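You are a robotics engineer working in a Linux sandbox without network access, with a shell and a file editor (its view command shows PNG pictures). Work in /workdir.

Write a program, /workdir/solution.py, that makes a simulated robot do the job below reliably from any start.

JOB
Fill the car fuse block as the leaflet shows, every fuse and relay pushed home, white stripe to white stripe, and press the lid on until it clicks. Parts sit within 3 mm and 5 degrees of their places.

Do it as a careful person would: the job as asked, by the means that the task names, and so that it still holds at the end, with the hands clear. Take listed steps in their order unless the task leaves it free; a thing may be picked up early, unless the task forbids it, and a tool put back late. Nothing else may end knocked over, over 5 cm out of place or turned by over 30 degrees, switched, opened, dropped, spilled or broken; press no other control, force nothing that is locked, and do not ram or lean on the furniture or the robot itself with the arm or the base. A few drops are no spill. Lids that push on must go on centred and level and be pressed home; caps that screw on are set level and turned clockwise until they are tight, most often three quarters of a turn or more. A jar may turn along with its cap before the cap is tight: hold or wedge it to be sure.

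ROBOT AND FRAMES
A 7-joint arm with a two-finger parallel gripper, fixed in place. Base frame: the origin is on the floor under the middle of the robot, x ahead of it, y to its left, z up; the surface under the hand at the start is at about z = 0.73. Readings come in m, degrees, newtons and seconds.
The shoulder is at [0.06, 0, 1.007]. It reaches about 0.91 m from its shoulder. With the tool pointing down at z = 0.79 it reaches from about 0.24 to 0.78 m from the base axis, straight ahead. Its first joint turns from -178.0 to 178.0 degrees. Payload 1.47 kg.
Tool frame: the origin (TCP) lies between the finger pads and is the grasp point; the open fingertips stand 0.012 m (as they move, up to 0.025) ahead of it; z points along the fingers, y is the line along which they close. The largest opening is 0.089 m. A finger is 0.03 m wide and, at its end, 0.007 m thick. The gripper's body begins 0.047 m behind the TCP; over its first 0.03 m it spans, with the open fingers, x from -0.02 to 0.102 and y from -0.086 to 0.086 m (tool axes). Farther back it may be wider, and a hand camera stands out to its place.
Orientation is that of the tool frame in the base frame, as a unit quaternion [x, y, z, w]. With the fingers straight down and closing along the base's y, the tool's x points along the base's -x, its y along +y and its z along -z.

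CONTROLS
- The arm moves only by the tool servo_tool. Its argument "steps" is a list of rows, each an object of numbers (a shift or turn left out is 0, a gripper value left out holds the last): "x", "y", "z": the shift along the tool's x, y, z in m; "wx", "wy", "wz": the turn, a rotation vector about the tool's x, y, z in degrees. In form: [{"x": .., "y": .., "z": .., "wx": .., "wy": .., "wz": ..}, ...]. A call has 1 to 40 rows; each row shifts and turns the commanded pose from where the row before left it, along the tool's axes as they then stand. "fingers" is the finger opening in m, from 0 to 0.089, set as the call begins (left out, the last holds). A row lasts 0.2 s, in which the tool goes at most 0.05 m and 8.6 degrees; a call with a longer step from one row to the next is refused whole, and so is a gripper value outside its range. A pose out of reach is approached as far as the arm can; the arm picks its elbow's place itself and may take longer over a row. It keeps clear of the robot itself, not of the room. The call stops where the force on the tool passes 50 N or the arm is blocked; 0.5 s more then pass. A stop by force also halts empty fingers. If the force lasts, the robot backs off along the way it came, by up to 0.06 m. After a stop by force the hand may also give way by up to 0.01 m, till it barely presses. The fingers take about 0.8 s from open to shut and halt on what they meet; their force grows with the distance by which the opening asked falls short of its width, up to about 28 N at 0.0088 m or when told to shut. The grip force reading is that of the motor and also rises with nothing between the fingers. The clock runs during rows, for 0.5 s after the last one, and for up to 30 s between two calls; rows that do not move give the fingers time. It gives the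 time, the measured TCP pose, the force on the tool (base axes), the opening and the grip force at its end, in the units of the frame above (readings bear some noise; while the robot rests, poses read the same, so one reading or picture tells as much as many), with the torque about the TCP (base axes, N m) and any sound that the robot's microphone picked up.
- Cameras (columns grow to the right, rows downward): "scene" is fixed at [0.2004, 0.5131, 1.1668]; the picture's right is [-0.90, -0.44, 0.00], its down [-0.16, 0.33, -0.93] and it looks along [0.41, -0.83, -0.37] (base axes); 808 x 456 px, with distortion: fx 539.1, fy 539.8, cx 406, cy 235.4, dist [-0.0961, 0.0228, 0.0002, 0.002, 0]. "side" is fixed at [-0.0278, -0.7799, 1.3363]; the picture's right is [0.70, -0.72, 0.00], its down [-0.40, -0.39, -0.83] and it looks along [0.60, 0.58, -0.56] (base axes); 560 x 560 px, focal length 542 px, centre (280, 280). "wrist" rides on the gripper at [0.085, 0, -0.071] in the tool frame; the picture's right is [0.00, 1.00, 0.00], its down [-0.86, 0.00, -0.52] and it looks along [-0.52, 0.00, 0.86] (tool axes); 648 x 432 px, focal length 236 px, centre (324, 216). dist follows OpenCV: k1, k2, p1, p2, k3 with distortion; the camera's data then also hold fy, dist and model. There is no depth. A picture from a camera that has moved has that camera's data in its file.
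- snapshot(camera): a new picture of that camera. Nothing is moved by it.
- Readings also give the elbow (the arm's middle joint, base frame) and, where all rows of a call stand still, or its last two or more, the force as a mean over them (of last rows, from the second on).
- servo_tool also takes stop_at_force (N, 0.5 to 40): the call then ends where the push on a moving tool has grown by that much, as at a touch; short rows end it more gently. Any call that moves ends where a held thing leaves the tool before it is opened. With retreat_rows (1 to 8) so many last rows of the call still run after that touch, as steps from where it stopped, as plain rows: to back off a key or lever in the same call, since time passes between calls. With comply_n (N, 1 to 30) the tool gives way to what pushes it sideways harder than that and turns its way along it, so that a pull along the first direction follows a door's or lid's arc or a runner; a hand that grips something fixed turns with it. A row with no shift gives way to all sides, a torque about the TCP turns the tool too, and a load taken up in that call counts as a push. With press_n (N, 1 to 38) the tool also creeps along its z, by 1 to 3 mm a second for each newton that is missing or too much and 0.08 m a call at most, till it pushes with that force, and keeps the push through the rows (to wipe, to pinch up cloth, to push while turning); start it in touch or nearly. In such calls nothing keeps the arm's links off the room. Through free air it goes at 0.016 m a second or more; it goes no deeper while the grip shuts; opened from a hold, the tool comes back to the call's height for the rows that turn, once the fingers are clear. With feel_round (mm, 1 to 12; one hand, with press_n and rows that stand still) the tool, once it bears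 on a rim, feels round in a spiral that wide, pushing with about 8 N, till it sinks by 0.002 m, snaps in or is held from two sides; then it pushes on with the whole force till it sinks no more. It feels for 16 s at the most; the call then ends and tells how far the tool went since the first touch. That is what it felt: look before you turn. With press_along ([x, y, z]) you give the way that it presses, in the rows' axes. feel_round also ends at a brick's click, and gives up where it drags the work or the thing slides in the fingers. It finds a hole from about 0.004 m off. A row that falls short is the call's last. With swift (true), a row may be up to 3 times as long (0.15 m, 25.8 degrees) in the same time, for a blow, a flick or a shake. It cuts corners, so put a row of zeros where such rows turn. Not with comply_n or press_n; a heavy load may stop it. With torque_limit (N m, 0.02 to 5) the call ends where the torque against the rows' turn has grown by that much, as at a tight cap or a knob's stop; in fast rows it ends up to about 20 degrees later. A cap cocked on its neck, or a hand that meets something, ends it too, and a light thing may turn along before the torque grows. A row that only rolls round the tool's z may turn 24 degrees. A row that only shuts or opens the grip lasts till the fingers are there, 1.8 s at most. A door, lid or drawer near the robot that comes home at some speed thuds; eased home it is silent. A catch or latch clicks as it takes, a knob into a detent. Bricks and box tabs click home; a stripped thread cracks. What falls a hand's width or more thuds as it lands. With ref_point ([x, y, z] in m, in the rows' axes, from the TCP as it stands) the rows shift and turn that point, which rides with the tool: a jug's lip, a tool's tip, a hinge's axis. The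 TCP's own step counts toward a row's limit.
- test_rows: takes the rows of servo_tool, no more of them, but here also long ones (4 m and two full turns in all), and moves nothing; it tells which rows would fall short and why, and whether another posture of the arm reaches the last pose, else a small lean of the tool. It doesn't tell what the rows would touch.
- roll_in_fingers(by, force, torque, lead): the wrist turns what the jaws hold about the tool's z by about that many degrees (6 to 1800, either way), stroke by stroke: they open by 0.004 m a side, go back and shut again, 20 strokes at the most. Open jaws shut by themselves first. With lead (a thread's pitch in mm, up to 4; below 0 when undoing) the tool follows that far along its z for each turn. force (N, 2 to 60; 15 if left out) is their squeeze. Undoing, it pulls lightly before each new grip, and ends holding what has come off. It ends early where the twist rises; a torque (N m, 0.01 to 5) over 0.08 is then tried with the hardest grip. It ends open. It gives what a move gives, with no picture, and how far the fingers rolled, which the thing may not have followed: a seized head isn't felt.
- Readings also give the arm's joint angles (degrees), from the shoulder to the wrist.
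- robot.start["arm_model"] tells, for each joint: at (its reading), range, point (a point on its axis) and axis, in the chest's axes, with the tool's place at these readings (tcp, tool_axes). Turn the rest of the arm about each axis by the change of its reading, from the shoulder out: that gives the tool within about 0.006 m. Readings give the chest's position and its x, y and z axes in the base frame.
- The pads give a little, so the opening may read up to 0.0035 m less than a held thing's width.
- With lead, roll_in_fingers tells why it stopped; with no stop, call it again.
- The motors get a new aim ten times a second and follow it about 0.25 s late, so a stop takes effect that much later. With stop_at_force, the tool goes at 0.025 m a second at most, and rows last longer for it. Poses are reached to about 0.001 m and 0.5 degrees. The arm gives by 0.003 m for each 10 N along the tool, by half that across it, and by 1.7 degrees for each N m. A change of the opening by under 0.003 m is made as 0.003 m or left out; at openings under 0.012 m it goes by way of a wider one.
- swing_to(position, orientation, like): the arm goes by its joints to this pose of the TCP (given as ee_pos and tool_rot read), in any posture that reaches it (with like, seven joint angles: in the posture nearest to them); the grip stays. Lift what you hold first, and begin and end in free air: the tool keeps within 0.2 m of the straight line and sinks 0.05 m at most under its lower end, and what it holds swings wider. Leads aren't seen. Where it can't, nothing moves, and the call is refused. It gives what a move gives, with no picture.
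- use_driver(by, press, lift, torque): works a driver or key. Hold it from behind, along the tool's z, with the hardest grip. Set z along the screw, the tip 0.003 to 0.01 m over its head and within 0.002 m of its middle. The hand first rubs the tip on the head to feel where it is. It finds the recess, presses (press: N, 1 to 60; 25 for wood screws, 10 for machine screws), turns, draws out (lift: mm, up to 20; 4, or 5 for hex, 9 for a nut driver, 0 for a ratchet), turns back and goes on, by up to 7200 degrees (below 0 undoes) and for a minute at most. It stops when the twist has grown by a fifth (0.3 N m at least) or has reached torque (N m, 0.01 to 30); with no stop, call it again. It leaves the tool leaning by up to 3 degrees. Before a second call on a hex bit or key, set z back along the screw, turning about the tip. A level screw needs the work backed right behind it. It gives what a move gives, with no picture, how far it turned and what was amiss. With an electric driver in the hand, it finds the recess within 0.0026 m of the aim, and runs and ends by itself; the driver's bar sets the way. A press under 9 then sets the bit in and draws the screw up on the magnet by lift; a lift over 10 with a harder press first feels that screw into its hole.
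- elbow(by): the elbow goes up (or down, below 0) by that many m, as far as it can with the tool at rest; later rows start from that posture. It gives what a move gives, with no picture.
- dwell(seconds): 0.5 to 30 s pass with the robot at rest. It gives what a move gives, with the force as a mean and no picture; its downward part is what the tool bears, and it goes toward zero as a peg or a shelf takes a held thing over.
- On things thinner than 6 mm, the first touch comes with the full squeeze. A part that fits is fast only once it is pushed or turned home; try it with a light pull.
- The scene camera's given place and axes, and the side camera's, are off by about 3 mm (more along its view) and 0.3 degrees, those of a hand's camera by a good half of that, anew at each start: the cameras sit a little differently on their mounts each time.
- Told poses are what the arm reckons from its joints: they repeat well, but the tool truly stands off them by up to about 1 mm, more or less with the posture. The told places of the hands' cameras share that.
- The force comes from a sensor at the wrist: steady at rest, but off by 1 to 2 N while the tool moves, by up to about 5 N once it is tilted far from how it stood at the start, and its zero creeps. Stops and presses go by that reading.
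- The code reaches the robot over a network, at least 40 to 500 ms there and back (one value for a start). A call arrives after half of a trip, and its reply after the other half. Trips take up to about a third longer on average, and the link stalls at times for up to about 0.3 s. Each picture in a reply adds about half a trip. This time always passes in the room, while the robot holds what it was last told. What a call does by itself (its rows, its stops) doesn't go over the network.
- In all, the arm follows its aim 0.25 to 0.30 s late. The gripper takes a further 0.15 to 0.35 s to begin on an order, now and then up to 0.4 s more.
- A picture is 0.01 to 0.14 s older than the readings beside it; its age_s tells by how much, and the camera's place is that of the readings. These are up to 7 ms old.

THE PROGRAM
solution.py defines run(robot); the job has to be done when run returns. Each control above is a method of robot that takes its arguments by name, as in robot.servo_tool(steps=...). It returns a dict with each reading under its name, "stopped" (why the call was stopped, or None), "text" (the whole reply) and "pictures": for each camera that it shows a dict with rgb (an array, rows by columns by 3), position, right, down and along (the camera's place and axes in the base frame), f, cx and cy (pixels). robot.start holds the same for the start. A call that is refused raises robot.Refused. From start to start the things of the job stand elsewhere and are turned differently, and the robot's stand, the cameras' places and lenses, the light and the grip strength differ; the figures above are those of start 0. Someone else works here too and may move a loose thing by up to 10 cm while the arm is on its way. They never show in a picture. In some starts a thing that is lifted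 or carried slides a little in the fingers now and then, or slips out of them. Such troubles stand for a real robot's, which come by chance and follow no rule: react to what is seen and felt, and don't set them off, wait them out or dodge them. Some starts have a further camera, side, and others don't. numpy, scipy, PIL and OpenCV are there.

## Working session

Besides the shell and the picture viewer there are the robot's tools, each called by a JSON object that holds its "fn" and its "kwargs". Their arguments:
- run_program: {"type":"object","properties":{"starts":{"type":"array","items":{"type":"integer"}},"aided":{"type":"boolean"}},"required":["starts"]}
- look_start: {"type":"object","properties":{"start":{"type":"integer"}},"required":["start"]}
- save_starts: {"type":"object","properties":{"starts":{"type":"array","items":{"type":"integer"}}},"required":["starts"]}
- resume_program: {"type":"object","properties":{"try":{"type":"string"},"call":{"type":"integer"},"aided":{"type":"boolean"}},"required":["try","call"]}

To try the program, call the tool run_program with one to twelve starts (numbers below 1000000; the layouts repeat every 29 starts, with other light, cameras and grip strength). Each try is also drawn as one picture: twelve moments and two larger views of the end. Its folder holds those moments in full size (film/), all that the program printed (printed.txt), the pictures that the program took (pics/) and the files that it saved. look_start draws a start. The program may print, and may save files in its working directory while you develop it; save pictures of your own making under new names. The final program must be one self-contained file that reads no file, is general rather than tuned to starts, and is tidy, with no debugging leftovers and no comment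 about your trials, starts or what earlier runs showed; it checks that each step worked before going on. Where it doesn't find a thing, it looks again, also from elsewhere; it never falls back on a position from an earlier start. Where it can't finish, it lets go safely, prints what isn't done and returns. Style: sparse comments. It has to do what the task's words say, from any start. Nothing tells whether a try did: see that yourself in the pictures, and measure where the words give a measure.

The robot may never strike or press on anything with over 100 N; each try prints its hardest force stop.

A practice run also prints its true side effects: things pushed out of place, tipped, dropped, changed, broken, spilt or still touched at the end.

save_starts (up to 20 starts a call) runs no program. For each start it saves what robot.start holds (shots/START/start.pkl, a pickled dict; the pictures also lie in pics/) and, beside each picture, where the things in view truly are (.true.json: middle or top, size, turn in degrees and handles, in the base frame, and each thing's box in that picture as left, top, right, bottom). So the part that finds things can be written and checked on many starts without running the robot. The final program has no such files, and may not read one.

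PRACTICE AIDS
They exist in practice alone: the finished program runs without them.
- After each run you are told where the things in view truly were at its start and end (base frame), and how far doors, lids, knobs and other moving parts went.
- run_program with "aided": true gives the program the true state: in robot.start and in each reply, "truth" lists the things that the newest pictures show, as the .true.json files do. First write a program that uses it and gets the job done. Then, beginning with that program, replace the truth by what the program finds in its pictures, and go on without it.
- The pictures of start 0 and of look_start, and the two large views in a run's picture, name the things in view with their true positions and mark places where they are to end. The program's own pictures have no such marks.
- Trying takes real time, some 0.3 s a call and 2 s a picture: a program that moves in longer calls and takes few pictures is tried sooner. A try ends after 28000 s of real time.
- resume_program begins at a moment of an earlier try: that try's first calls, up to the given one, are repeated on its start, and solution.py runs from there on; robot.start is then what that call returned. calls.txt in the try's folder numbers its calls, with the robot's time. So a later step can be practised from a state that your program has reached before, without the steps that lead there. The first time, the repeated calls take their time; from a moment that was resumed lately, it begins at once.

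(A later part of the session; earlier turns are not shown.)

{"fn": "run_program", "kwargs": {"starts": [4004,3003,6006,200011,500014,600015,999020,29,35,38,39,40], "aided": true}}

```text
start 4004: the program ran to its end; ended at 1612 s after 792 calls; force stops 1, the hardest at 55 N; side effects: none; picture: runs/052_start4004/film.png
truly, at the start (base frame, m): car fuse block middle [0.673, 0.161, 0.75], turned 60.0 degrees; green maxi fuse middle [0.611, 0.4, 0.743], turned 25.0 degrees; red maxi fuse middle [0.484, 0.372, 0.743], turned 34.0 degrees; yellow maxi fuse middle [0.66, 0.359, 0.735], turned 15.0 degrees; orange maxi fuse middle [0.7, 0.385, 0.734], turned 82.0 degrees; yellow maxi fuse middle [0.367, 0.41, 0.734], turned -2.0 degrees; orange maxi fuse middle [0.471, 0.289, 0.74], turned 2.0 degrees; blue maxi fuse middle [0.568, 0.468, 0.751], turned -135.0 degrees; green maxi fuse middle [0.634, 0.336, 0.734], turned -72.0 degrees; grey cube relay middle [0.444, 0.491, 0.744], turned 69.0 degrees; black cube relay middle [0.432, 0.431, 0.744], turned 128.0 degrees; black cube relay middle [0.529, 0.534, 0.744], turned -84.0 degrees; purple cube relay middle [0.665, 0.446, 0.749], turned 0.0 degrees; fuse block lid middle [0.92, 0.054, 0.758], turned 133.0 degrees; fuse and relay board middle [0.537, 0.392, 0.742], turned -45.0 degrees
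truly, at the end (base frame, m): car fuse block middle [0.673, 0.161, 0.75], turned 60.0 degrees; green maxi fuse middle [0.737, 0.197, 0.775], turned -120.0 degrees; red maxi fuse middle [0.667, 0.14, 0.775], turned 60.0 degrees; yellow maxi fuse middle [0.675, 0.087, 0.775], turned 60.0 degrees; orange maxi fuse middle [0.695, 0.124, 0.775], turned 60.0 degrees; yellow maxi fuse middle [0.688, 0.177, 0.775], turned 60.0 degrees; orange maxi fuse middle [0.709, 0.213, 0.775], turned -120.0 degrees; blue maxi fuse middle [0.716, 0.16, 0.775], turned -120.0 degrees; green maxi fuse middle [0.646, 0.104, 0.776], turned 60.0 degrees; grey cube relay middle [0.611, 0.125, 0.777], turned -120.0 degrees; black cube relay middle [0.631, 0.161, 0.777], turned -120.0 degrees; black cube relay middle [0.652, 0.197, 0.777], turned -120.0 degrees; purple cube relay middle [0.673, 0.234, 0.777], turned -120.0 degrees; fuse block lid middle [0.673, 0.161, 0.79], turned 60.0 degrees; fuse and relay board middle [0.537, 0.392, 0.742], turned -45.0 degrees; fuse block leaflet middle [0.941, 0.409, 0.863], turned -35.0 degrees
ALL GOOD {}

start 3003: the program ran to its end; ended at 1287 s after 751 calls; force stops 0; side effects: none; picture: runs/052_start3003/film.png
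truly, at the start (base frame, m): car fuse block middle [0.556, 0.195, 0.75], turned -119.0 degrees; green maxi fuse middle [0.514, 0.34, 0.743], turned 37.0 degrees; red maxi fuse middle [0.453, 0.545, 0.734], turned -166.0 degrees; yellow maxi fuse middle [0.373, 0.363, 0.734], turned 141.0 degrees; orange maxi fuse middle [0.641, 0.463, 0.734], turned 66.0 degrees; yellow maxi fuse middle [0.424, 0.506, 0.734], turned -141.0 degrees; orange maxi fuse middle [0.63, 0.404, 0.738], turned -94.0 degrees; blue maxi fuse middle [0.493, 0.291, 0.741], turned 50.0 degrees; green maxi fuse middle [0.49, 0.639, 0.734], turned -60.0 degrees; grey cube relay middle [0.559, 0.546, 0.744], turned 0.0 degrees; black cube relay middle [0.534, 0.395, 0.753], turned 106.0 degrees; black cube relay middle [0.613, 0.501, 0.744], turned 141.0 degrees; purple cube relay middle [0.346, 0.439, 0.744], turned -180.0 degrees; fuse block lid middle [0.831, 0.142, 0.758], turned -38.0 degrees; fuse and relay board middle [0.501, 0.428, 0.742], turned -45.0 degrees
truly, at the end (base frame, m): car fuse block middle [0.556, 0.195, 0.75], turned -119.0 degrees; green maxi fuse middle [0.492, 0.158, 0.775], turned -119.0 degrees; red maxi fuse middle [0.562, 0.216, 0.775], turned -119.0 degrees; yellow maxi fuse middle [0.553, 0.268, 0.775], turned 61.0 degrees; orange maxi fuse middle [0.521, 0.142, 0.774], turned 61.0 degrees; yellow maxi fuse middle [0.541, 0.179, 0.775], turned 61.0 degrees; orange maxi fuse middle [0.533, 0.232, 0.775], turned -119.0 degrees; blue maxi fuse middle [0.512, 0.195, 0.776], turned -119.0 degrees; green maxi fuse middle [0.582, 0.252, 0.775], turned -119.0 degrees; grey cube relay middle [0.618, 0.233, 0.777], turned 61.0 degrees; black cube relay middle [0.577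, 0.159, 0.777], turned 60.0 degrees; black cube relay middle [0.597, 0.196, 0.777], turned 61.0 degrees; purple cube relay middle [0.557, 0.123, 0.777], turned 61.0 degrees; fuse block lid middle [0.556, 0.195, 0.79], turned 61.0 degrees; fuse and relay board middle [0.503, 0.428, 0.742], turned -45.0 degrees
ALL GOOD {'the fingers did not close on the part': 1}

start 6006: the program ran to its end; ended at 1962 s after 988 calls; force stops 1, the hardest at 50 N; side effects: none; picture: runs/052_start6006/film.png
truly, at the start (base frame, m): car fuse block middle [0.637, 0.306, 0.75], turned 89.0 degrees; green maxi fuse middle [0.453, 0.47, 0.743], turned -137.0 degrees; red maxi fuse middle [0.551, 0.537, 0.738], turned 135.0 degrees; yellow maxi fuse middle [0.445, 0.584, 0.738], turned -40.0 degrees; orange maxi fuse middle [0.503, 0.599, 0.737], turned 157.0 degrees; yellow maxi fuse middle [0.309, 0.455, 0.734], turned -122.0 degrees; orange maxi fuse middle [0.372, 0.522, 0.734], turned 137.0 degrees; blue maxi fuse middle [0.538, 0.402, 0.738], turned 60.0 degrees; green maxi fuse middle [0.418, 0.347, 0.739], turned -128.0 degrees; grey cube relay middle [0.442, 0.527, 0.761], turned 135.0 degrees; black cube relay middle [0.418, 0.43, 0.753], turned 137.0 degrees; black cube relay middle [0.482, 0.566, 0.761], turned 135.0 degrees; purple cube relay middle [0.323, 0.51, 0.744], turned -25.0 degrees; fuse block lid middle [0.841, 0.083, 0.758], turned -70.0 degrees; fuse and relay board middle [0.466, 0.463, 0.742], turned -45.0 degrees
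truly, at the end (base frame, m): car fuse block middle [0.637, 0.306, 0.75], turned 89.0 degrees; green maxi fuse middle [0.676, 0.368, 0.775], turned -91.0 degrees; red maxi fuse middle [0.642, 0.285, 0.775], turned 89.0 degrees; yellow maxi fuse middle [0.674, 0.242, 0.775], turned 89.0 degrees; orange maxi fuse middle [0.643, 0.369, 0.775], turned 89.0 degrees; yellow maxi fuse middle [0.642, 0.327, 0.775], turned -91.0 degrees; orange maxi fuse middle [0.675, 0.284, 0.775], turned 89.0 degrees; blue maxi fuse middle [0.675, 0.326, 0.775], turned -91.0 degrees; green maxi fuse middle [0.641, 0.243, 0.775], turned -91.0 degrees; grey cube relay middle [0.6, 0.244, 0.777], turned -91.0 degrees; black cube relay middle [0.601, 0.286, 0.777], turned -91.0 degrees; black cube relay middle [0.601, 0.328, 0.777], turned -91.0 degrees; purple cube relay middle [0.602, 0.37, 0.777], turned -91.0 degrees; fuse block lid middle [0.637, 0.306, 0.79], turned -91.0 degrees; fuse and relay board middle [0.466, 0.463, 0.742], turned -44.0 degrees; fuse block leaflet middle [0.896, 0.437, 0.863], turned -47.0 degrees
ALL GOOD {'the part was wedged': 2, 'a pose is out of reach': 2, 'things have moved': 5, 'the fingers did not close on the part': 1}

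start 200011: the program ran to its end; ended at 1289 s after 751 calls; force stops 0; side effects: none; picture: runs/052_start200011/film.png
truly, at the start (base frame, m): car fuse block middle [0.645, 0.242, 0.75], turned -132.0 degrees; green maxi fuse middle [0.508, 0.494, 0.743], turned 47.0 degrees; red maxi fuse middle [0.476, 0.325, 0.738], turned -75.0 degrees; yellow maxi fuse middle [0.473, 0.632, 0.734], turned -62.0 degrees; orange maxi fuse middle [0.326, 0.471, 0.734], turned -148.0 degrees; yellow maxi fuse middle [0.43, 0.413, 0.743], turned -146.0 degrees; orange maxi fuse middle [0.359, 0.503, 0.734], turned -128.0 degrees; blue maxi fuse middle [0.589, 0.43, 0.734], turned -136.0 degrees; green maxi fuse middle [0.531, 0.368, 0.734], turned -138.0 degrees; grey cube relay middle [0.398, 0.364, 0.746], turned -146.0 degrees; black cube relay middle [0.359, 0.399, 0.744], turned -129.0 degrees; black cube relay middle [0.391, 0.566, 0.744], turned -169.0 degrees; purple cube relay middle [0.54, 0.577, 0.744], turned -84.0 degrees; fuse block lid middle [0.836, 0.116, 0.758], turned 134.0 degrees; fuse and relay board middle [0.466, 0.463, 0.742], turned -45.0 degrees
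truly, at the end (base frame, m): car fuse block middle [0.645, 0.242, 0.75], turned -132.0 degrees; green maxi fuse middle [0.574, 0.22, 0.775], turned -132.0 degrees; red maxi fuse middle [0.655, 0.261, 0.775], turned -132.0 degrees; yellow maxi fuse middle [0.627, 0.229, 0.775], turned 48.0 degrees; orange maxi fuse middle [0.599, 0.198, 0.775], turned 48.0 degrees; yellow maxi fuse middle [0.659, 0.314, 0.775], turned -132.0 degrees; orange maxi fuse middle [0.631, 0.283, 0.775], turned 48.0 degrees; blue maxi fuse middle [0.603, 0.252, 0.775], turned 48.0 degrees; green maxi fuse middle [0.683, 0.292, 0.776], turned 48.0 degrees; grey cube relay middle [0.714, 0.264, 0.777], turned 48.0 degrees; black cube relay middle [0.657, 0.202, 0.777], turned 48.0 degrees; black cube relay middle [0.686, 0.233, 0.777], turned 48.0 degrees; purple cube relay middle [0.629, 0.171, 0.777], turned 48.0 degrees; fuse block lid middle [0.645, 0.242, 0.79], turned 48.0 degrees; fuse and relay board middle [0.467, 0.467, 0.742], turned -46.0 degrees; fuse block leaflet middle [0.792, 0.589, 0.863], turned -46.0 degrees
ALL GOOD {'the part slipped out': 1}

start 500014: the program ran to its end; ended at 1438 s after 792 calls; force stops 0; side effects: none; picture: runs/052_start500014/film.png
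truly, at the start (base frame, m): car fuse block middle [0.546, -0.199, 0.75], turned 118.0 degrees; green maxi fuse middle [0.481, 0.004, 0.738], turned 40.0 degrees; red maxi fuse middle [0.704, -0.069, 0.734], turned 179.0 degrees; yellow maxi fuse middle [0.5, -0.053, 0.738], turned 120.0 degrees; orange maxi fuse middle [0.557, -0.062, 0.734], turned 173.0 degrees; yellow maxi fuse middle [0.663, 0.187, 0.734], turned -68.0 degrees; orange maxi fuse middle [0.736, 0.192, 0.734], turned -53.0 degrees; blue maxi fuse middle [0.728, 0.02, 0.738], turned -172.0 degrees; green maxi fuse middle [0.606, -0.033, 0.743], turned 100.0 degrees; grey cube relay middle [0.555, 0.051, 0.753], turned 0.0 degrees; black cube relay middle [0.693, 0.12, 0.761], turned 82.0 degrees; black cube relay middle [0.592, 0.177, 0.744], turned 130.0 degrees; purple cube relay middle [0.649, -0.064, 0.748], turned -110.0 degrees; fuse block lid middle [0.643, -0.433, 0.758], turned -103.0 degrees; fuse and relay board middle [0.607, 0.048, 0.742], turned -90.0 degrees
truly, at the end (base frame, m): car fuse block middle [0.546, -0.199, 0.75], turned 118.0 degrees; green maxi fuse middle [0.55, -0.125, 0.775], turned 118.0 degrees; red maxi fuse middle [0.56, -0.215, 0.775], turned 118.0 degrees; yellow maxi fuse middle [0.609, -0.236, 0.775], turned 118.0 degrees; orange maxi fuse middle [0.521, -0.141, 0.775], turned -62.0 degrees; yellow maxi fuse middle [0.541, -0.178, 0.775], turned 118.0 degrees; orange maxi fuse middle [0.589, -0.199, 0.775], turned -62.0 degrees; blue maxi fuse middle [0.57, -0.162, 0.775], turned -62.0 degrees; green maxi fuse middle [0.58, -0.252, 0.775], turned 118.0 degrees; grey cube relay middle [0.544, -0.271, 0.777], turned -62.0 degrees; black cube relay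 middle [0.524, -0.234, 0.777], turned -62.0 degrees; black cube relay middle [0.504, -0.197, 0.777], turned -62.0 degrees; purple cube relay middle [0.485, -0.16, 0.777], turned -62.0 degrees; fuse block lid middle [0.546, -0.199, 0.79], turned -62.0 degrees; fuse and relay board middle [0.61, 0.059, 0.742], turned -93.0 degrees; fuse block leaflet middle [0.918, -0.097, 0.863], turned -90.0 degrees
ALL GOOD {'the part was wedged': 1, 'the fingers did not close on the part': 1, 'things have moved': 2}

start 600015: the program crashed; ended at 1436 s after 738 calls; force stops 0; side effects: none; picture: runs/052_start600015/film.png
truly, at the start (base frame, m): car fuse block middle [0.68, 0.199, 0.75], turned -118.0 degrees; green maxi fuse middle [0.506, 0.349, 0.743], turned -135.0 degrees; red maxi fuse middle [0.483, 0.264, 0.734], turned 123.0 degrees; yellow maxi fuse middle [0.491, 0.493, 0.734], turned 124.0 degrees; orange maxi fuse middle [0.531, 0.393, 0.743], turned -148.0 degrees; yellow maxi fuse middle [0.594, 0.413, 0.743], turned -50.0 degrees; orange maxi fuse middle [0.662, 0.376, 0.734], turned -33.0 degrees; blue maxi fuse middle [0.437, 0.492, 0.734], turned -5.0 degrees; green maxi fuse middle [0.558, 0.45, 0.743], turned 48.0 degrees; grey cube relay middle [0.53, 0.527, 0.744], turned 19.0 degrees; black cube relay middle [0.546, 0.307, 0.753], turned -62.0 degrees; black cube relay middle [0.382, 0.404, 0.744], turned 24.0 degrees; purple cube relay middle [0.444, 0.31, 0.744], turned -156.0 degrees; fuse block lid middle [0.889, 0.031, 0.758], turned -100.0 degrees
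truly, at the end (base frame, m): car fuse block middle [0.68, 0.199, 0.75], turned -118.0 degrees; green maxi fuse middle [0.706, 0.257, 0.775], turned 62.0 degrees; red maxi fuse middle [0.686, 0.22, 0.775], turned -118.0 degrees; yellow maxi fuse middle [0.677, 0.273, 0.775], turned 62.0 degrees; orange maxi fuse middle [0.657, 0.236, 0.775], turned -118.0 degrees; yellow maxi fuse middle [0.666, 0.183, 0.775], turned 62.0 degrees; orange maxi fuse middle [0.646, 0.146, 0.775], turned 62.0 degrees; blue maxi fuse middle [0.637, 0.199, 0.775], turned 62.0 degrees; green maxi fuse middle [0.446, 0.383, 0.758], turned 21.0 degrees; grey cube relay middle [0.742, 0.238, 0.777], turned 62.0 degrees; black cube relay middle [0.722, 0.201, 0.777], turned 62.0 degrees; black cube relay middle [0.702, 0.164, 0.777], turned 62.0 degrees; purple cube relay middle [0.682, 0.127, 0.777], turned 62.0 degrees; fuse block lid middle [0.889, 0.031, 0.758], turned -100.0 degrees; fuse and relay board middle [0.536, 0.391, 0.742], turned -45.0 degrees; fuse block leaflet middle [0.876, 0.44, 0.863], turned -57.0 degrees
Traceback (most recent call last):
  File "solution.py", line 1950, in run
    try: _run(Spy(robot)); print(verdict(robot),dict(Counter(SNAGS)))
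         ~~~~^^^^^^^^^^^^
  File "solution.py", line 1868, in run
    job.work()
    ~~~~~~~~^^
  File "solution.py", line 1847, in work
    self.step()
    ~~~~~~~~~^^
  File "solution.py", line 1833, in step
    self.perform(move)
    ~~~~~~~~~~~~^^^^^^
  File "solution.py", line 1917, in traced
    r=f(*a,**k)
  File "solution.py", line 1775, in perform
    move = self.carry(move)
  File "solution.py", line 1697, in carry
    arm.travel(move.target @ inv(arm.load.pose))
                                 ^^^^^^^^^^^^^
AttributeError: 'NoneType' object has no attribute 'pose'

start 999020: the program ran to its end; ended at 1487 s after 743 calls; force stops 0; side effects: none; picture: runs/052_start999020/film.png
truly, at the start (base frame, m): car fuse block middle [0.667, -0.204, 0.75], turned 176.0 degrees; green maxi fuse middle [0.615, 0.188, 0.734], turned -42.0 degrees; red maxi fuse middle [0.606, -0.039, 0.742], turned 0.0 degrees; yellow maxi fuse middle [0.686, 0.078, 0.753], turned -167.0 degrees; orange maxi fuse middle [0.609, 0.056, 0.743], turned -10.0 degrees; yellow maxi fuse middle [0.432, 0.022, 0.734], turned -140.0 degrees; orange maxi fuse middle [0.602, 0.151, 0.737], turned -179.0 degrees; blue maxi fuse middle [0.483, -0.057, 0.734], turned 94.0 degrees; green maxi fuse middle [0.659, -0.044, 0.738], turned 2.0 degrees; grey cube relay middle [0.665, 0.149, 0.744], turned -86.0 degrees; black cube relay middle [0.553, 0.022, 0.753], turned 91.0 degrees; black cube relay middle [0.495, 0.161, 0.744], turned -122.0 degrees; purple cube relay middle [0.558, 0.153, 0.744], turned 91.0 degrees; fuse block lid middle [0.634, -0.435, 0.758], turned 112.0 degrees; fuse and relay board middle [0.607, 0.048, 0.742], turned -90.0 degrees
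truly, at the end (base frame, m): car fuse block middle [0.667, -0.204, 0.75], turned 176.0 degrees; green maxi fuse middle [0.73, -0.204, 0.775], turned 176.0 degrees; red maxi fuse middle [0.688, -0.2, 0.775], turned 176.0 degrees; yellow maxi fuse middle [0.646, -0.197, 0.775], turned 176.0 degrees; orange maxi fuse middle [0.691, -0.167, 0.775], turned 176.0 degrees; yellow maxi fuse middle [0.733, -0.171, 0.775], turned 176.0 degrees; orange maxi fuse middle [0.604, -0.194, 0.775], turned -4.0 degrees; blue maxi fuse middle [0.649, -0.164, 0.775], turned -4.0 degrees; green maxi fuse middle [0.607, -0.161, 0.775], turned 176.0 degrees; grey cube relay middle [0.727, -0.245, 0.777], turned -4.0 degrees; black cube relay middle [0.685, -0.241, 0.777], turned -4.0 degrees; black cube relay middle [0.643, -0.238, 0.777], turned -4.0 degrees; purple cube relay middle [0.601, -0.235, 0.777], turned -5.0 degrees; fuse block lid middle [0.667, -0.204, 0.79], turned 176.0 degrees; fuse and relay board middle [0.608, 0.047, 0.742], turned -90.0 degrees; fuse block leaflet middle [0.916, -0.168, 0.863], turned -83.0 degrees
ALL GOOD {'the part slipped out': 1}

start 29: the program ran to its end; ended at 2263 s after 1455 calls; force stops 2, the hardest at 50 N; side effects: none; picture: runs/052_start29/film.png
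truly, at the start (base frame, m): car fuse block middle [0.628, -0.282, 0.75], turned -19.0 degrees; green maxi fuse middle [0.739, -0.111, 0.734], turned -134.0 degrees; red maxi fuse middle [0.605, -0.126, 0.743], turned -20.0 degrees; yellow maxi fuse middle [0.579, 0.013, 0.758], turned -151.0 degrees; orange maxi fuse middle [0.491, -0.042, 0.74], turned -31.0 degrees; yellow maxi fuse middle [0.72, 0.079, 0.734], turned -55.0 degrees; orange maxi fuse middle [0.571, 0.09, 0.734], turned 0.0 degrees; blue maxi fuse middle [0.732, -0.015, 0.737], turned 65.0 degrees; green maxi fuse middle [0.499, -0.141, 0.741], turned -17.0 degrees; grey cube relay middle [0.48, -0.091, 0.748], turned 168.0 degrees; black cube relay middle [0.677, -0.165, 0.744], turned -89.0 degrees; black cube relay middle [0.508, 0.052, 0.744], turned -113.0 degrees; purple cube relay middle [0.649, 0.073, 0.744], turned 123.0 degrees; fuse block lid middle [0.484, -0.538, 0.758], turned -15.0 degrees; fuse and relay board middle [0.607, -0.052, 0.742], turned -90.0 degrees
truly, at the end (base frame, m): car fuse block middle [0.628, -0.282, 0.75], turned -19.0 degrees; green maxi fuse middle [0.675, -0.338, 0.775], turned 161.0 degrees; red maxi fuse middle [0.606, -0.279, 0.775], turned -19.0 degrees; yellow maxi fuse middle [0.646, -0.293, 0.775], turned 161.0 degrees; orange maxi fuse middle [0.622, 0.129, 0.745], turned 13.0 degrees; yellow maxi fuse middle [0.556, -0.296, 0.775], turned 161.0 degrees; orange maxi fuse middle [0.686, -0.307, 0.775], turned 161.0 degrees; blue maxi fuse middle [0.635, -0.325, 0.775], turned 161.0 degrees; green maxi fuse middle [0.567, -0.265, 0.775], turned 161.0 degrees; grey cube relay middle [0.581, -0.227, 0.777], turned 161.0 degrees; black cube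 relay middle [0.62, -0.241, 0.777], turned 161.0 degrees; black cube relay middle [0.66, -0.255, 0.777], turned 160.0 degrees; purple cube relay middle [0.699, -0.269, 0.777], turned 160.0 degrees; fuse block lid middle [0.484, -0.538, 0.758], turned -15.0 degrees; fuse and relay board middle [0.608, -0.052, 0.742], turned -90.0 degrees
Not fitted: orange fuse, lid (things have moved).
BAD [(2, 'orange'), 'lid'] {'things have moved': 2, 'the part does not click home': 15, 'the fingers met something on the way down': 1}

start 35: the program ran to its end; ended at 1287 s after 713 calls; force stops 0; side effects: none; picture: runs/052_start35/film.png
truly, at the start (base frame, m): car fuse block middle [0.523, 0.232, 0.75], turned 57.0 degrees; green maxi fuse middle [0.437, 0.326, 0.74], turned -6.0 degrees; red maxi fuse middle [0.447, 0.619, 0.734], turned 161.0 degrees; yellow maxi fuse middle [0.586, 0.529, 0.734], turned -48.0 degrees; orange maxi fuse middle [0.516, 0.498, 0.743], turned -133.0 degrees; yellow maxi fuse middle [0.29, 0.487, 0.734], turned -9.0 degrees; orange maxi fuse middle [0.624, 0.43, 0.734], turned -171.0 degrees; blue maxi fuse middle [0.395, 0.48, 0.759], turned -50.0 degrees; green maxi fuse middle [0.518, 0.363, 0.737], turned -158.0 degrees; grey cube relay middle [0.442, 0.527, 0.761], turned 135.0 degrees; black cube relay middle [0.337, 0.514, 0.744], turned -86.0 degrees; black cube relay middle [0.482, 0.566, 0.761], turned 135.0 degrees; purple cube relay middle [0.397, 0.553, 0.744], turned 19.0 degrees; fuse block lid middle [0.761, 0.129, 0.758], turned 136.0 degrees; fuse and relay board middle [0.466, 0.463, 0.742], turned -45.0 degrees
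truly, at the end (base frame, m): car fuse block middle [0.523, 0.232, 0.75], turned 57.0 degrees; green maxi fuse middle [0.493, 0.176, 0.775], turned -123.0 degrees; red maxi fuse middle [0.516, 0.211, 0.775], turned 57.0 degrees; yellow maxi fuse middle [0.539, 0.247, 0.775], turned -123.0 degrees; orange maxi fuse middle [0.544, 0.194, 0.775], turned 57.0 degrees; yellow maxi fuse middle [0.521, 0.158, 0.775], turned 57.0 degrees; orange maxi fuse middle [0.561, 0.282, 0.775], turned -123.0 degrees; blue maxi fuse middle [0.566, 0.229, 0.776], turned 57.0 degrees; green maxi fuse middle [0.589, 0.265, 0.775], turned 57.0 degrees; grey cube relay middle [0.459, 0.198, 0.777], turned -123.0 degrees; black cube relay middle [0.482, 0.234, 0.777], turned -122.0 degrees; black cube relay middle [0.504, 0.269, 0.777], turned -122.0 degrees; purple cube relay middle [0.527, 0.304, 0.777], turned -123.0 degrees; fuse block lid middle [0.523, 0.232, 0.79], turned 57.0 degrees; fuse and relay board middle [0.463, 0.462, 0.742], turned -45.0 degrees
ALL GOOD {'the part was wedged': 1, 'the part slipped out': 1}

start 38: the program ran to its end; ended at 1333 s after 761 calls; force stops 1, the hardest at 50 N; side effects: none; picture: runs/052_start38/film.png
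truly, at the start (base frame, m): car fuse block middle [0.507, -0.292, 0.75], turned 1.0 degrees; green maxi fuse middle [0.662, 0.026, 0.743], turned 108.0 degrees; red maxi fuse middle [0.743, 0.035, 0.734], turned 39.0 degrees; yellow maxi fuse middle [0.495, 0.094, 0.738], turned -97.0 degrees; orange maxi fuse middle [0.605, 0.015, 0.743], turned -175.0 degrees; yellow maxi fuse middle [0.668, -0.063, 0.743], turned -13.0 degrees; orange maxi fuse middle [0.735, -0.095, 0.734], turned -45.0 degrees; blue maxi fuse middle [0.588, -0.122, 0.734], turned -144.0 degrees; green maxi fuse middle [0.549, 0.029, 0.75], turned 90.0 degrees; grey cube relay middle [0.554, 0.13, 0.744], turned 43.0 degrees; black cube relay middle [0.649, 0.12, 0.744], turned -34.0 degrees; black cube relay middle [0.713, 0.11, 0.744], turned -9.0 degrees; purple cube relay middle [0.489, -0.02, 0.746], turned 178.0 degrees; fuse block lid middle [0.609, -0.519, 0.758], turned 63.0 degrees; fuse and relay board middle [0.607, -0.002, 0.742], turned -90.0 degrees
truly, at the end (base frame, m): car fuse block middle [0.507, -0.292, 0.75], turned 1.0 degrees; green maxi fuse middle [0.571, -0.328, 0.775], turned 1.0 degrees; red maxi fuse middle [0.486, -0.297, 0.775], turned 1.0 degrees; yellow maxi fuse middle [0.528, -0.296, 0.775], turned -179.0 degrees; orange maxi fuse middle [0.487, -0.33, 0.774], turned -179.0 degrees; yellow maxi fuse middle [0.445, -0.331, 0.775], turned -179.0 degrees; orange maxi fuse middle [0.57, -0.295, 0.775], turned 1.0 degrees; blue maxi fuse middle [0.529, -0.329, 0.775], turned -179.0 degrees; green maxi fuse middle [0.444, -0.298, 0.775], turned -179.0 degrees; grey cube relay middle [0.443, -0.257, 0.777], turned -179.0 degrees; black cube relay middle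 [0.485, -0.256, 0.777], turned -179.0 degrees; black cube relay middle [0.527, -0.255, 0.777], turned -179.0 degrees; purple cube relay middle [0.569, -0.254, 0.777], turned -179.0 degrees; fuse block lid middle [0.507, -0.292, 0.79], turned 1.0 degrees; fuse and relay board middle [0.608, -0.003, 0.742], turned -91.0 degrees
ALL GOOD {}

start 39: the program ran to its end; ended at 1255 s after 711 calls; force stops 2, the hardest at 50 N; side effects: none; picture: runs/052_start39/film.png
truly, at the start (base frame, m): car fuse block middle [0.524, -0.217, 0.75], turned 80.0 degrees; green maxi fuse middle [0.706, 0.07, 0.758], turned -150.0 degrees; red maxi fuse middle [0.728, 0.012, 0.737], turned 105.0 degrees; yellow maxi fuse middle [0.607, -0.058, 0.743], turned -11.0 degrees; orange maxi fuse middle [0.645, 0.035, 0.751], turned -1.0 degrees; yellow maxi fuse middle [0.716, -0.071, 0.742], turned 90.0 degrees; orange maxi fuse middle [0.489, -0.055, 0.738], turned -65.0 degrees; blue maxi fuse middle [0.47, 0.024, 0.734], turned 63.0 degrees; green maxi fuse middle [0.663, -0.05, 0.743], turned 168.0 degrees; grey cube relay middle [0.729, -0.117, 0.744], turned -89.0 degrees; black cube relay middle [0.704, 0.129, 0.744], turned 29.0 degrees; black cube relay middle [0.585, 0.12, 0.744], turned -170.0 degrees; purple cube relay middle [0.645, 0.124, 0.744], turned 99.0 degrees; fuse block lid middle [0.576, -0.513, 0.758], turned 53.0 degrees; fuse and relay board middle [0.607, -0.002, 0.742], turned -90.0 degrees
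truly, at the end (base frame, m): car fuse block middle [0.524, -0.217, 0.75], turned 80.0 degrees; green maxi fuse middle [0.518, -0.28, 0.775], turned 80.0 degrees; red maxi fuse middle [0.525, -0.238, 0.774], turned 80.0 degrees; yellow maxi fuse middle [0.55, -0.285, 0.775], turned -100.0 degrees; orange maxi fuse middle [0.54, -0.156, 0.775], turned 80.0 degrees; yellow maxi fuse middle [0.533, -0.197, 0.776], turned 80.0 degrees; orange maxi fuse middle [0.558, -0.244, 0.775], turned 80.0 degrees; blue maxi fuse middle [0.565, -0.203, 0.774], turned -100.0 degrees; green maxi fuse middle [0.573, -0.161, 0.774], turned -100.0 degrees; grey cube relay middle [0.478, -0.272, 0.777], turned -100.0 degrees; black cube relay middle [0.492, -0.19, 0.777], turned -100.0 degrees; black cube relay middle [0.485, -0.231, 0.777], turned -100.0 degrees; purple cube relay middle [0.5, -0.148, 0.777], turned -100.0 degrees; fuse block lid middle [0.524, -0.217, 0.79], turned 80.0 degrees; fuse and relay board middle [0.605, -0.003, 0.742], turned -90.0 degrees; fuse block leaflet middle [0.893, -0.199, 0.863], turned -92.0 degrees
ALL GOOD {'the fingers did not close on the part': 1}

start 40: the program ran to its end; ended at 1264 s after 742 calls; force stops 1, the hardest at 60 N; side effects: none; picture: runs/052_start40/film.png
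truly, at the start (base frame, m): car fuse block middle [0.666, -0.207, 0.75], turned 178.0 degrees; green maxi fuse middle [0.636, -0.056, 0.734], turned 90.0 degrees; red maxi fuse middle [0.549, -0.059, 0.734], turned 93.0 degrees; yellow maxi fuse middle [0.665, 0.151, 0.734], turned 178.0 degrees; orange maxi fuse middle [0.487, 0.12, 0.738], turned 180.0 degrees; yellow maxi fuse middle [0.406, 0.082, 0.734], turned -8.0 degrees; orange maxi fuse middle [0.686, -0.054, 0.734], turned 70.0 degrees; blue maxi fuse middle [0.529, 0.111, 0.758], turned 61.0 degrees; green maxi fuse middle [0.72, -0.002, 0.738], turned 87.0 degrees; grey cube relay middle [0.484, 0.064, 0.748], turned 164.0 degrees; black cube relay middle [0.57, 0.173, 0.744], turned 149.0 degrees; black cube relay middle [0.691, 0.11, 0.761], turned 90.0 degrees; purple cube relay middle [0.579, 0.11, 0.761], turned 0.0 degrees; fuse block lid middle [0.504, -0.428, 0.758], turned 165.0 degrees; fuse and relay board middle [0.607, 0.048, 0.742], turned -90.0 degrees
truly, at the end (base frame, m): car fuse block middle [0.666, -0.207, 0.75], turned 178.0 degrees; green maxi fuse middle [0.604, -0.167, 0.775], turned -2.0 degrees; red maxi fuse middle [0.687, -0.202, 0.775], turned -2.0 degrees; yellow maxi fuse middle [0.73, -0.171, 0.775], turned 178.0 degrees; orange maxi fuse middle [0.603, -0.2, 0.775], turned -2.0 degrees; yellow maxi fuse middle [0.645, -0.201, 0.775], turned -2.0 degrees; orange maxi fuse middle [0.688, -0.169, 0.775], turned -2.0 degrees; blue maxi fuse middle [0.646, -0.168, 0.775], turned -2.0 degrees; green maxi fuse middle [0.729, -0.204, 0.775], turned 178.0 degrees; grey cube relay middle [0.728, -0.245, 0.777], turned -2.0 degrees; black cube relay middle [0.686,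 -0.243, 0.777], turned -2.0 degrees; black cube relay middle [0.644, -0.242, 0.777], turned -1.0 degrees; purple cube relay middle [0.602, -0.241, 0.777], turned -2.0 degrees; fuse block lid middle [0.666, -0.207, 0.79], turned 178.0 degrees; fuse and relay board middle [0.605, 0.047, 0.742], turned -90.0 degrees; fuse block leaflet middle [0.914, -0.184, 0.863], turned -91.0 degrees
ALL GOOD {'the fingers did not close on the part': 1, 'the fingers met something on the way down': 2}
```

```bash
cd /workdir && ls && cat src/i_job.py
```

```text
bak
data
exp
mk.sh
pics
runs
shots
solution.py
src
start0
tmp


# ---------------------------------------------------------------- the job

TOUCH, HELD_PUSH, FIRM_PUSH = 3, 20, 44
ON_TABLE = ("rest", "stand")
PATIENCE = 24


class Job:
    def __init__(self, robot):
        self.arm = Arm(robot)
        self.bench = Bench(self.arm)
        self.planner = self.grip = None

    def lower(self, tool, beyond=0.0, **options):
        """Comes down to a pose, ready to stop at a touch; gives how far above it the hand ended."""
        out = way_out(tool)
        legs = [(shifted(tool, lift * out), step) for lift, step in ((0.025, 0.02), (0.006, 0.005), (-beyond, 0.0015))]
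        self.arm.move(*[leg for leg in legs[:2] if leg[0][2, 3] < self.arm.aim[2, 3]], legs[2],
                      stop_at_force=TOUCH, **options)
        return (self.arm.aim - tool)[:3, 3] @ out

    def fail(self, why):
        self.planner.shunned.append(self.arm.aim)
        self.bench.doubts.append(apply(self.arm.aim, 0.02 * Z))
        raise Snag(why)

    def approach(self, part, grip):
        """Hovers over a part, makes sure of it and its neighbours, and gives the hand's pose for the grip."""
        bench = self.bench
        try:
            self.arm.travel(part.pose @ grip["hold"])
        except Snag:
            self.planner.shunned.append(part.pose @ grip["hold"])
            raise
        view = bench.look()
        if not bench.audit(view, part.middle):
            raise Snag("things have moved")
        if part.shape is not LID and (seen := bench.sight(view, part)) is not None:
            part.pose = striped([view], part.moved(seen)) if seen[2, 2] > 0.7 else seen
            if not alike(seen, part.pose, 0.001, 1):
                raise Snag("the stripe is on another side")
        for each in bench.loose:
            each.trusted = False
        return part.pose @ grip["hold"]

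    def drag(self, move):
        arm, part = self.arm, move.part
        way = move.target @ inv(part.pose)
        tool = self.approach(part, move.grip)
        if abs(self.lower(tool, 0.006, fingers=0.0)) > 0.005:
            self.fail("the fingertips missed the part")
        arm.shift(-0.0017 * Z)
        arm.move((way @ arm.aim, 0.003), stop_at_force=15)
        self.planner.shunned.append(tool)
        self.bench.doubts.append(apply(way, part.middle))
        arm.withdraw()

    def take(self, move):
        arm, bench, part, grip = self.arm, self.bench, move.part, move.grip
        tool = self.approach(part, grip)
        unloaded = arm.force
        pads = np.vstack([corners(b) for b in finger_boxes(grip["width"], FINGER[:1])])
        spare = apply(tool, pads)[:, 2].min() - part.middle[2] + 0.004
        feel = part.shape is FUSE and abs(part.pose[2, 1]) > 0.99 and spare < 0.003
        short = self.lower(tool, spare + 0.003 if feel else 0, fingers=float(grip["opening"]))
        if short > 0.003:
            self.fail("the fingers met something on the way down")
        if feel and arm.state["stopped"]:
            part.pose = shifted(part.pose, np.clip(short + spare, -0.0015, 0.0015) * Z)
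        if feel or arm.state["stopped"]:
            arm.shift(max(spare if feel else 0, 0.0006) * Z, 0.002)
        arm.fingers(0)
        as_planned = abs(arm.width - grip["width"]) < 0.002 + 0.5 * (grip["opening"] - grip["width"])
        by_body = np.abs(arm.width - np.ptp(part.shape.body, axis=0)).min() < 0.002
        if not (as_planned or (by_body and move.kind == "rest")):
            arm.fingers(grip["opening"])
            self.fail("the fingers did not close on the part")
        arm.load, self.grip = part.moved(inv(arm.aim) @ part.pose), grip
        bench.doubts += [t.middle for t in bench.loose if t is not part and apart(t, [part]) < 0.0015]
        bench.remove(part)
        up = shifted(arm.aim, 0.015 * Z)
        if part.shape is not LID and apart(part, [bench.large[BOARD]]) < 0.003 and not self.comes_free(unloaded):
            self.prise(unloaded)
            self.fail("the part was wedged")
        arm.move((up, 0.005), (arm.above(up), 0.02))

    def comes_free(self, unloaded):
        """Lifts the load a little; if the board comes along, sets it down again."""
        arm, down = self.arm, self.arm.aim
        for lift in (0.004, 0.009, 0.015):
            arm.move((shifted(down, lift * Z), 0.002), still=2)
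            if unloaded[2] - arm.force[2] > 1:
                arm.move((down, 0.002))
                return False
        return True

    def stroke(self, axis, unloaded):
        """Turns the load step by step while bearing on it; stops and tells if the board turns along."""
        arm, board, gives = self.arm, self.bench.large[BOARD], True
        for degrees in (0, 8, 8, 8, 8):
            before, step = arm.aim, turned((arm.aim @ arm.load.pose)[:3, 3], axis, degrees)
            arm.move((shifted(step @ before, GIVE * (arm.force - unloaded - 10 * Z)), 0.02), still=1)
            if degrees and self.bench.went_along(board, step):
                gives = not arm.move((before, 0.02))
                break
        arm.move((arm.tool, 0.008))
        return gives

    def loosenings(self):
        """Axes about which a wedged load may turn free, the likeliest first."""
        board, held = self.bench.large[BOARD].pose, self.arm.aim @ self.arm.load.pose
        blades = apply(inv(board) @ held, [0.008 * X, -0.008 * X]) / MM
        at_holes = blades[:, 0].mean() < HOLE + 18
        inward = [np.cross(board[:3, k], Z) * np.copysign(1, blades[:, k].mean())
                  for k in ((1, 0) if at_holes else (0, 1))]
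        twist = Z * np.copysign(1, wrap(4 * turn_between(Z, X, blades[0] - blades[1])))
        tip = held[:3, 1] * np.copysign(1, np.diff(np.abs(blades[:, 1:2] - RAILS).min(1)))
        if self.arm.load.shape is RELAY:
            return [*inward, -twist, twist]
        return [twist, *inward, -twist] if at_holes else [tip, *inward, twist, -twist]

    def prise(self, unloaded):
        """Works a wedged part loose; it is tipped further, with a new grip, where it turns between the pads."""
        arm, upright = self.arm, self.arm.aim[:3, :3]
        for axis in self.loosenings():
            in_plane = abs(axis @ upright[:, 1]) > 0.9
            for _ in range(3 if in_plane else 1):
                gives = self.stroke(axis, unloaded)
                if gives and self.comes_free(unloaded):
                    return
                middle = apply(arm.aim, arm.load.middle)
                back = pose(middle, upright @ arm.aim[:3, :3].T) @ pose(-middle) @ arm.aim
                if in_plane:
                    arm.load.pose = inv(back) @ arm.aim @ arm.load.pose
                    arm.fingers(self.grip["opening"])
                arm.move((back, 0.02))
                arm.fingers(0)
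                if not gives:
                    break
        self.release()

    def carry(self, move):
        """Brings the load over its place and gives the move as it then stands."""
        arm, bench = self.arm, self.bench
        for _ in range(4):
            base = self.base_of(move)
            before = base.pose
            arm.travel(move.target @ inv(arm.load.pose))
            if bench.audit(bench.look(), move.target[:3, 3]):
                return move if move.kind in ON_TABLE else move._replace(target=base.pose @ inv(before) @ move.target)
            move = self.planner.place(move.part, self.grip, bench)
            if not move.part:
                break
        raise Snag("there is no way to put the part in place")

    def base_of(self, move):
        return self.bench.large[FUSE_BLOCK if move.kind == "seat" else BOARD]

    def enter(self, move):
        """Feels the blades, or the lid's rim, into their place."""
        arm, base = self.arm, self.base_of(move)
        place = inv(base.pose) @ move.target
        depth = (BLOCK_TOP - LEDGE) * MM if arm.load.shape is LID else 0.012
        early = self.lower(shifted(move.target @ inv(arm.load.pose), (depth + 0.008) * Z), still=1)
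        if early > 0.004:
            self.fail("something is in the way")
        if arm.state["stopped"]:
            arm.shift(0.004 * Z, still=1)
        view = self.bench.look()
        clear = [view.behind(self.bench.things(base))]
        seen = fit(clear, base.shape.edges, base.pose[None], (3, 2, 1.5, 1.5), LEVEL, hold=10)[0][0]
        home = arm.aim @ inv(self.bench.tool_of(view)) @ seen @ place @ inv(arm.load.pose)
        arm.move((shifted(home, (arm.aim - home)[2, 3] * Z), 0.004))
        unloaded, short, push = arm.force, self.lower(home, 0.002), HELD_PUSH if move.kind == "seat" else TOUCH
        for reach in (0.0045, 0.007):
            if arm.load.shape is LID and (arm.tool - home)[2, 3] > 0.002:
                self.rub(reach, unloaded)
        on_top = short > depth - 0.004 and arm.load.shape is not LID
        sank = arm.bear(push, home[2, 3] - 0.002) if on_top or push > TOUCH else 0
        if on_top and sank < 0.0025 and not arm.heard:
            top = arm.tool[2, 3]
            arm.move(still=2, press_n=push, feel_round=5, press_along=(-arm.aim[2, :3]).tolist())
            arm.aim = arm.tool
            if "sank" not in str(arm.state["stopped"]) and not arm.heard and top - arm.tool[2, 3] < 0.006:
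                self.fail("the part does not go in")

    def rub(self, reach, unloaded):
        """Slides the lid to and fro, bearing on it lightly, so that its rim drops over the block's step."""
        arm = self.arm
        axes = reach * (arm.aim @ arm.load.pose)[:3, :3]
        legs = [(shifted(arm.aim, axes @ way), 0.0016) for axis in (Y, X, Y) for way in (axis, -axis, 0 * axis)]
        if arm.move(*legs, still=2, press_n=6, press_along=(-arm.aim[2, :3]).tolist()):
            arm.aim = shifted(arm.aim, ((arm.tool - arm.aim)[2, 3] - GIVE * (arm.force - unloaded)[2]) * Z)
        arm.move((arm.tool, 0.008))

    def release(self):
        arm = self.arm
        put, arm.load = arm.load.moved(arm.aim @ arm.load.pose), None
        arm.fingers(max(self.grip["opening"], arm.width + 0.006))
        arm.withdraw()
        return put

    def push_home(self, part, seat):
        """Presses on a part, or on the lid's handle, with the shut fingertips; tells whether it is home."""
        arm, home = self.arm, part.moved(seat)
        grips = touches(arm.kin, home, apply(seat, part.shape.body[1, 2] * Z))
        costs = 3 * grips["cost"] + self.planner.risk(home, grips, self.bench.things(part))
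        tool = seat @ grips["hold"][np.argmin(costs + [gap(arm.aim, seat @ hold)[1] / 3000 for hold in grips["hold"]])]
        arm.travel(shifted(tool, 0.03 * Z))
        arm.fingers(0)
        if self.lower(tool, 0.004) > 0.015:
            self.fail("something is in the way")
        arm.bear(FIRM_PUSH, tool[2, 3] - 0.006)
        flush = part.shape is not LID and abs((arm.tool - tool)[2, 3]) < 0.0016
        arm.withdraw()
        return arm.heard or flush

    def perform(self, move):
        arm, bench = self.arm, self.bench
        arm.heard = False
        if move.kind == "drag":
            return self.drag(move)
        put = move.part
        if move.kind != "push":
            self.take(move)
            move = self.carry(move)
            arm.heard = False
            if move.kind not in ON_TABLE:
                self.enter(move)
            elif self.lower(move.target @ inv(arm.load.pose), 0.008) > 0.01:
                self.fail("something is in the way")
            askew = abs(arm.width - self.grip["width"]) > 0.004
            put = self.release()
            if move.kind == "hole" or (askew and move.kind in ON_TABLE):
                bench.doubts.append(put.middle)
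            if move.kind != "seat":
                return bench.add(put.moved(move.target))
            bench.add(put)
        if not arm.heard and not self.push_home(put, move.target):
            self.fail("the part does not click home")
        bench.mark_seated(put, move.target)
        self.planner.tried.clear()

    def recover(self):
        """Gets the hand empty and up again."""
        arm, bench = self.arm, self.bench
        with contextlib.suppress(Snag):
            arm.withdraw()
            if arm.load:
                self.lay_down()
        if arm.lost:
            bench.mislay(arm.lost)
            arm.lost = None
            arm.withdraw()

    def lay_down(self):
        arm = self.arm
        held = arm.load.moved(arm.aim @ arm.load.pose)
        for spot, bearing in self.planner.spots(held, self.bench.things(), 0.17 if held.shape is LID else 0.09):
            put = held.moved(pose(spot, rot(Z, bearing - arm.kin.polar(held.middle)[0]) @ held.pose[:3, :3]))
            with contextlib.suppress(Snag):
                arm.travel(shifted(put.pose, -arm.ground.over(put) * Z) @ inv(held.pose) @ arm.aim)
                break
        if arm.load:
            self.lower(shifted(arm.aim, -arm.ground.over(held.moved(arm.aim @ arm.load.pose)) * Z), 0.008)
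            self.bench.mislay(self.release())

    def step(self):
        """Clears up what is in doubt and makes the next move."""
        bench = self.bench
        for _ in range(12):
            if bench.doubts:
                bench.recount(bench.doubts[-1])
        wanted = {LEAFLET[row][1][column] for row, column in bench.due()}
        for colour in wanted & set(bench.missing()):
            bench.search(colour)
        if not wanted:
            bench.locate(bench.large[LID])
        move = self.planner.choose(bench)
        if not move.part:
            bench.doubts += [part.middle for part in bench.loose if bench.seats(part)]
            raise Snag("no part that is due can be found and taken")
        self.planner.tried.append((move.kind, move.part.middle))
        self.perform(move)
        for thing in bench.large.values():
            thing.trusted = False

    def work(self):
        bench = self.bench
        bench.survey()
        self.planner = Planner(self.arm.kin, self.arm.ground)
        tries, reason = Counter(), Snag("no move brought a part nearer to its place")
        while not bench.closed:
            tries[len(bench.seated)] += 1
            if tries[len(bench.seated)] > PATIENCE:
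                raise reason
            try:
                self.step()
            except Snag as snag:
                reason = snag
                self.recover()

    def stand_clear(self):
        arm = self.arm
        with contextlib.suppress(Snag):
            if arm.load:
                self.lay_down()
            arm.shift(0.06 * Z + 0.06 * unit(arm.kin.shoulder - arm.aim[:3, 3]), fingers=WIDE)

    def undone(self):
        parts = [f"{NAMES[colour]} {'fuse' if row else 'relay'}" for row, (_, colours) in enumerate(LEAFLET)
                 for column, colour in enumerate(colours) if (row, column) not in self.bench.seated]
        return ", ".join(parts + ["lid"])


def run(robot):
    job = Job(robot)
    try:
        job.work()
    except (Snag, robot.Refused) as reason:
        print(f"Not fitted: {job.undone()} ({reason}).")
    job.stand_clear()
```

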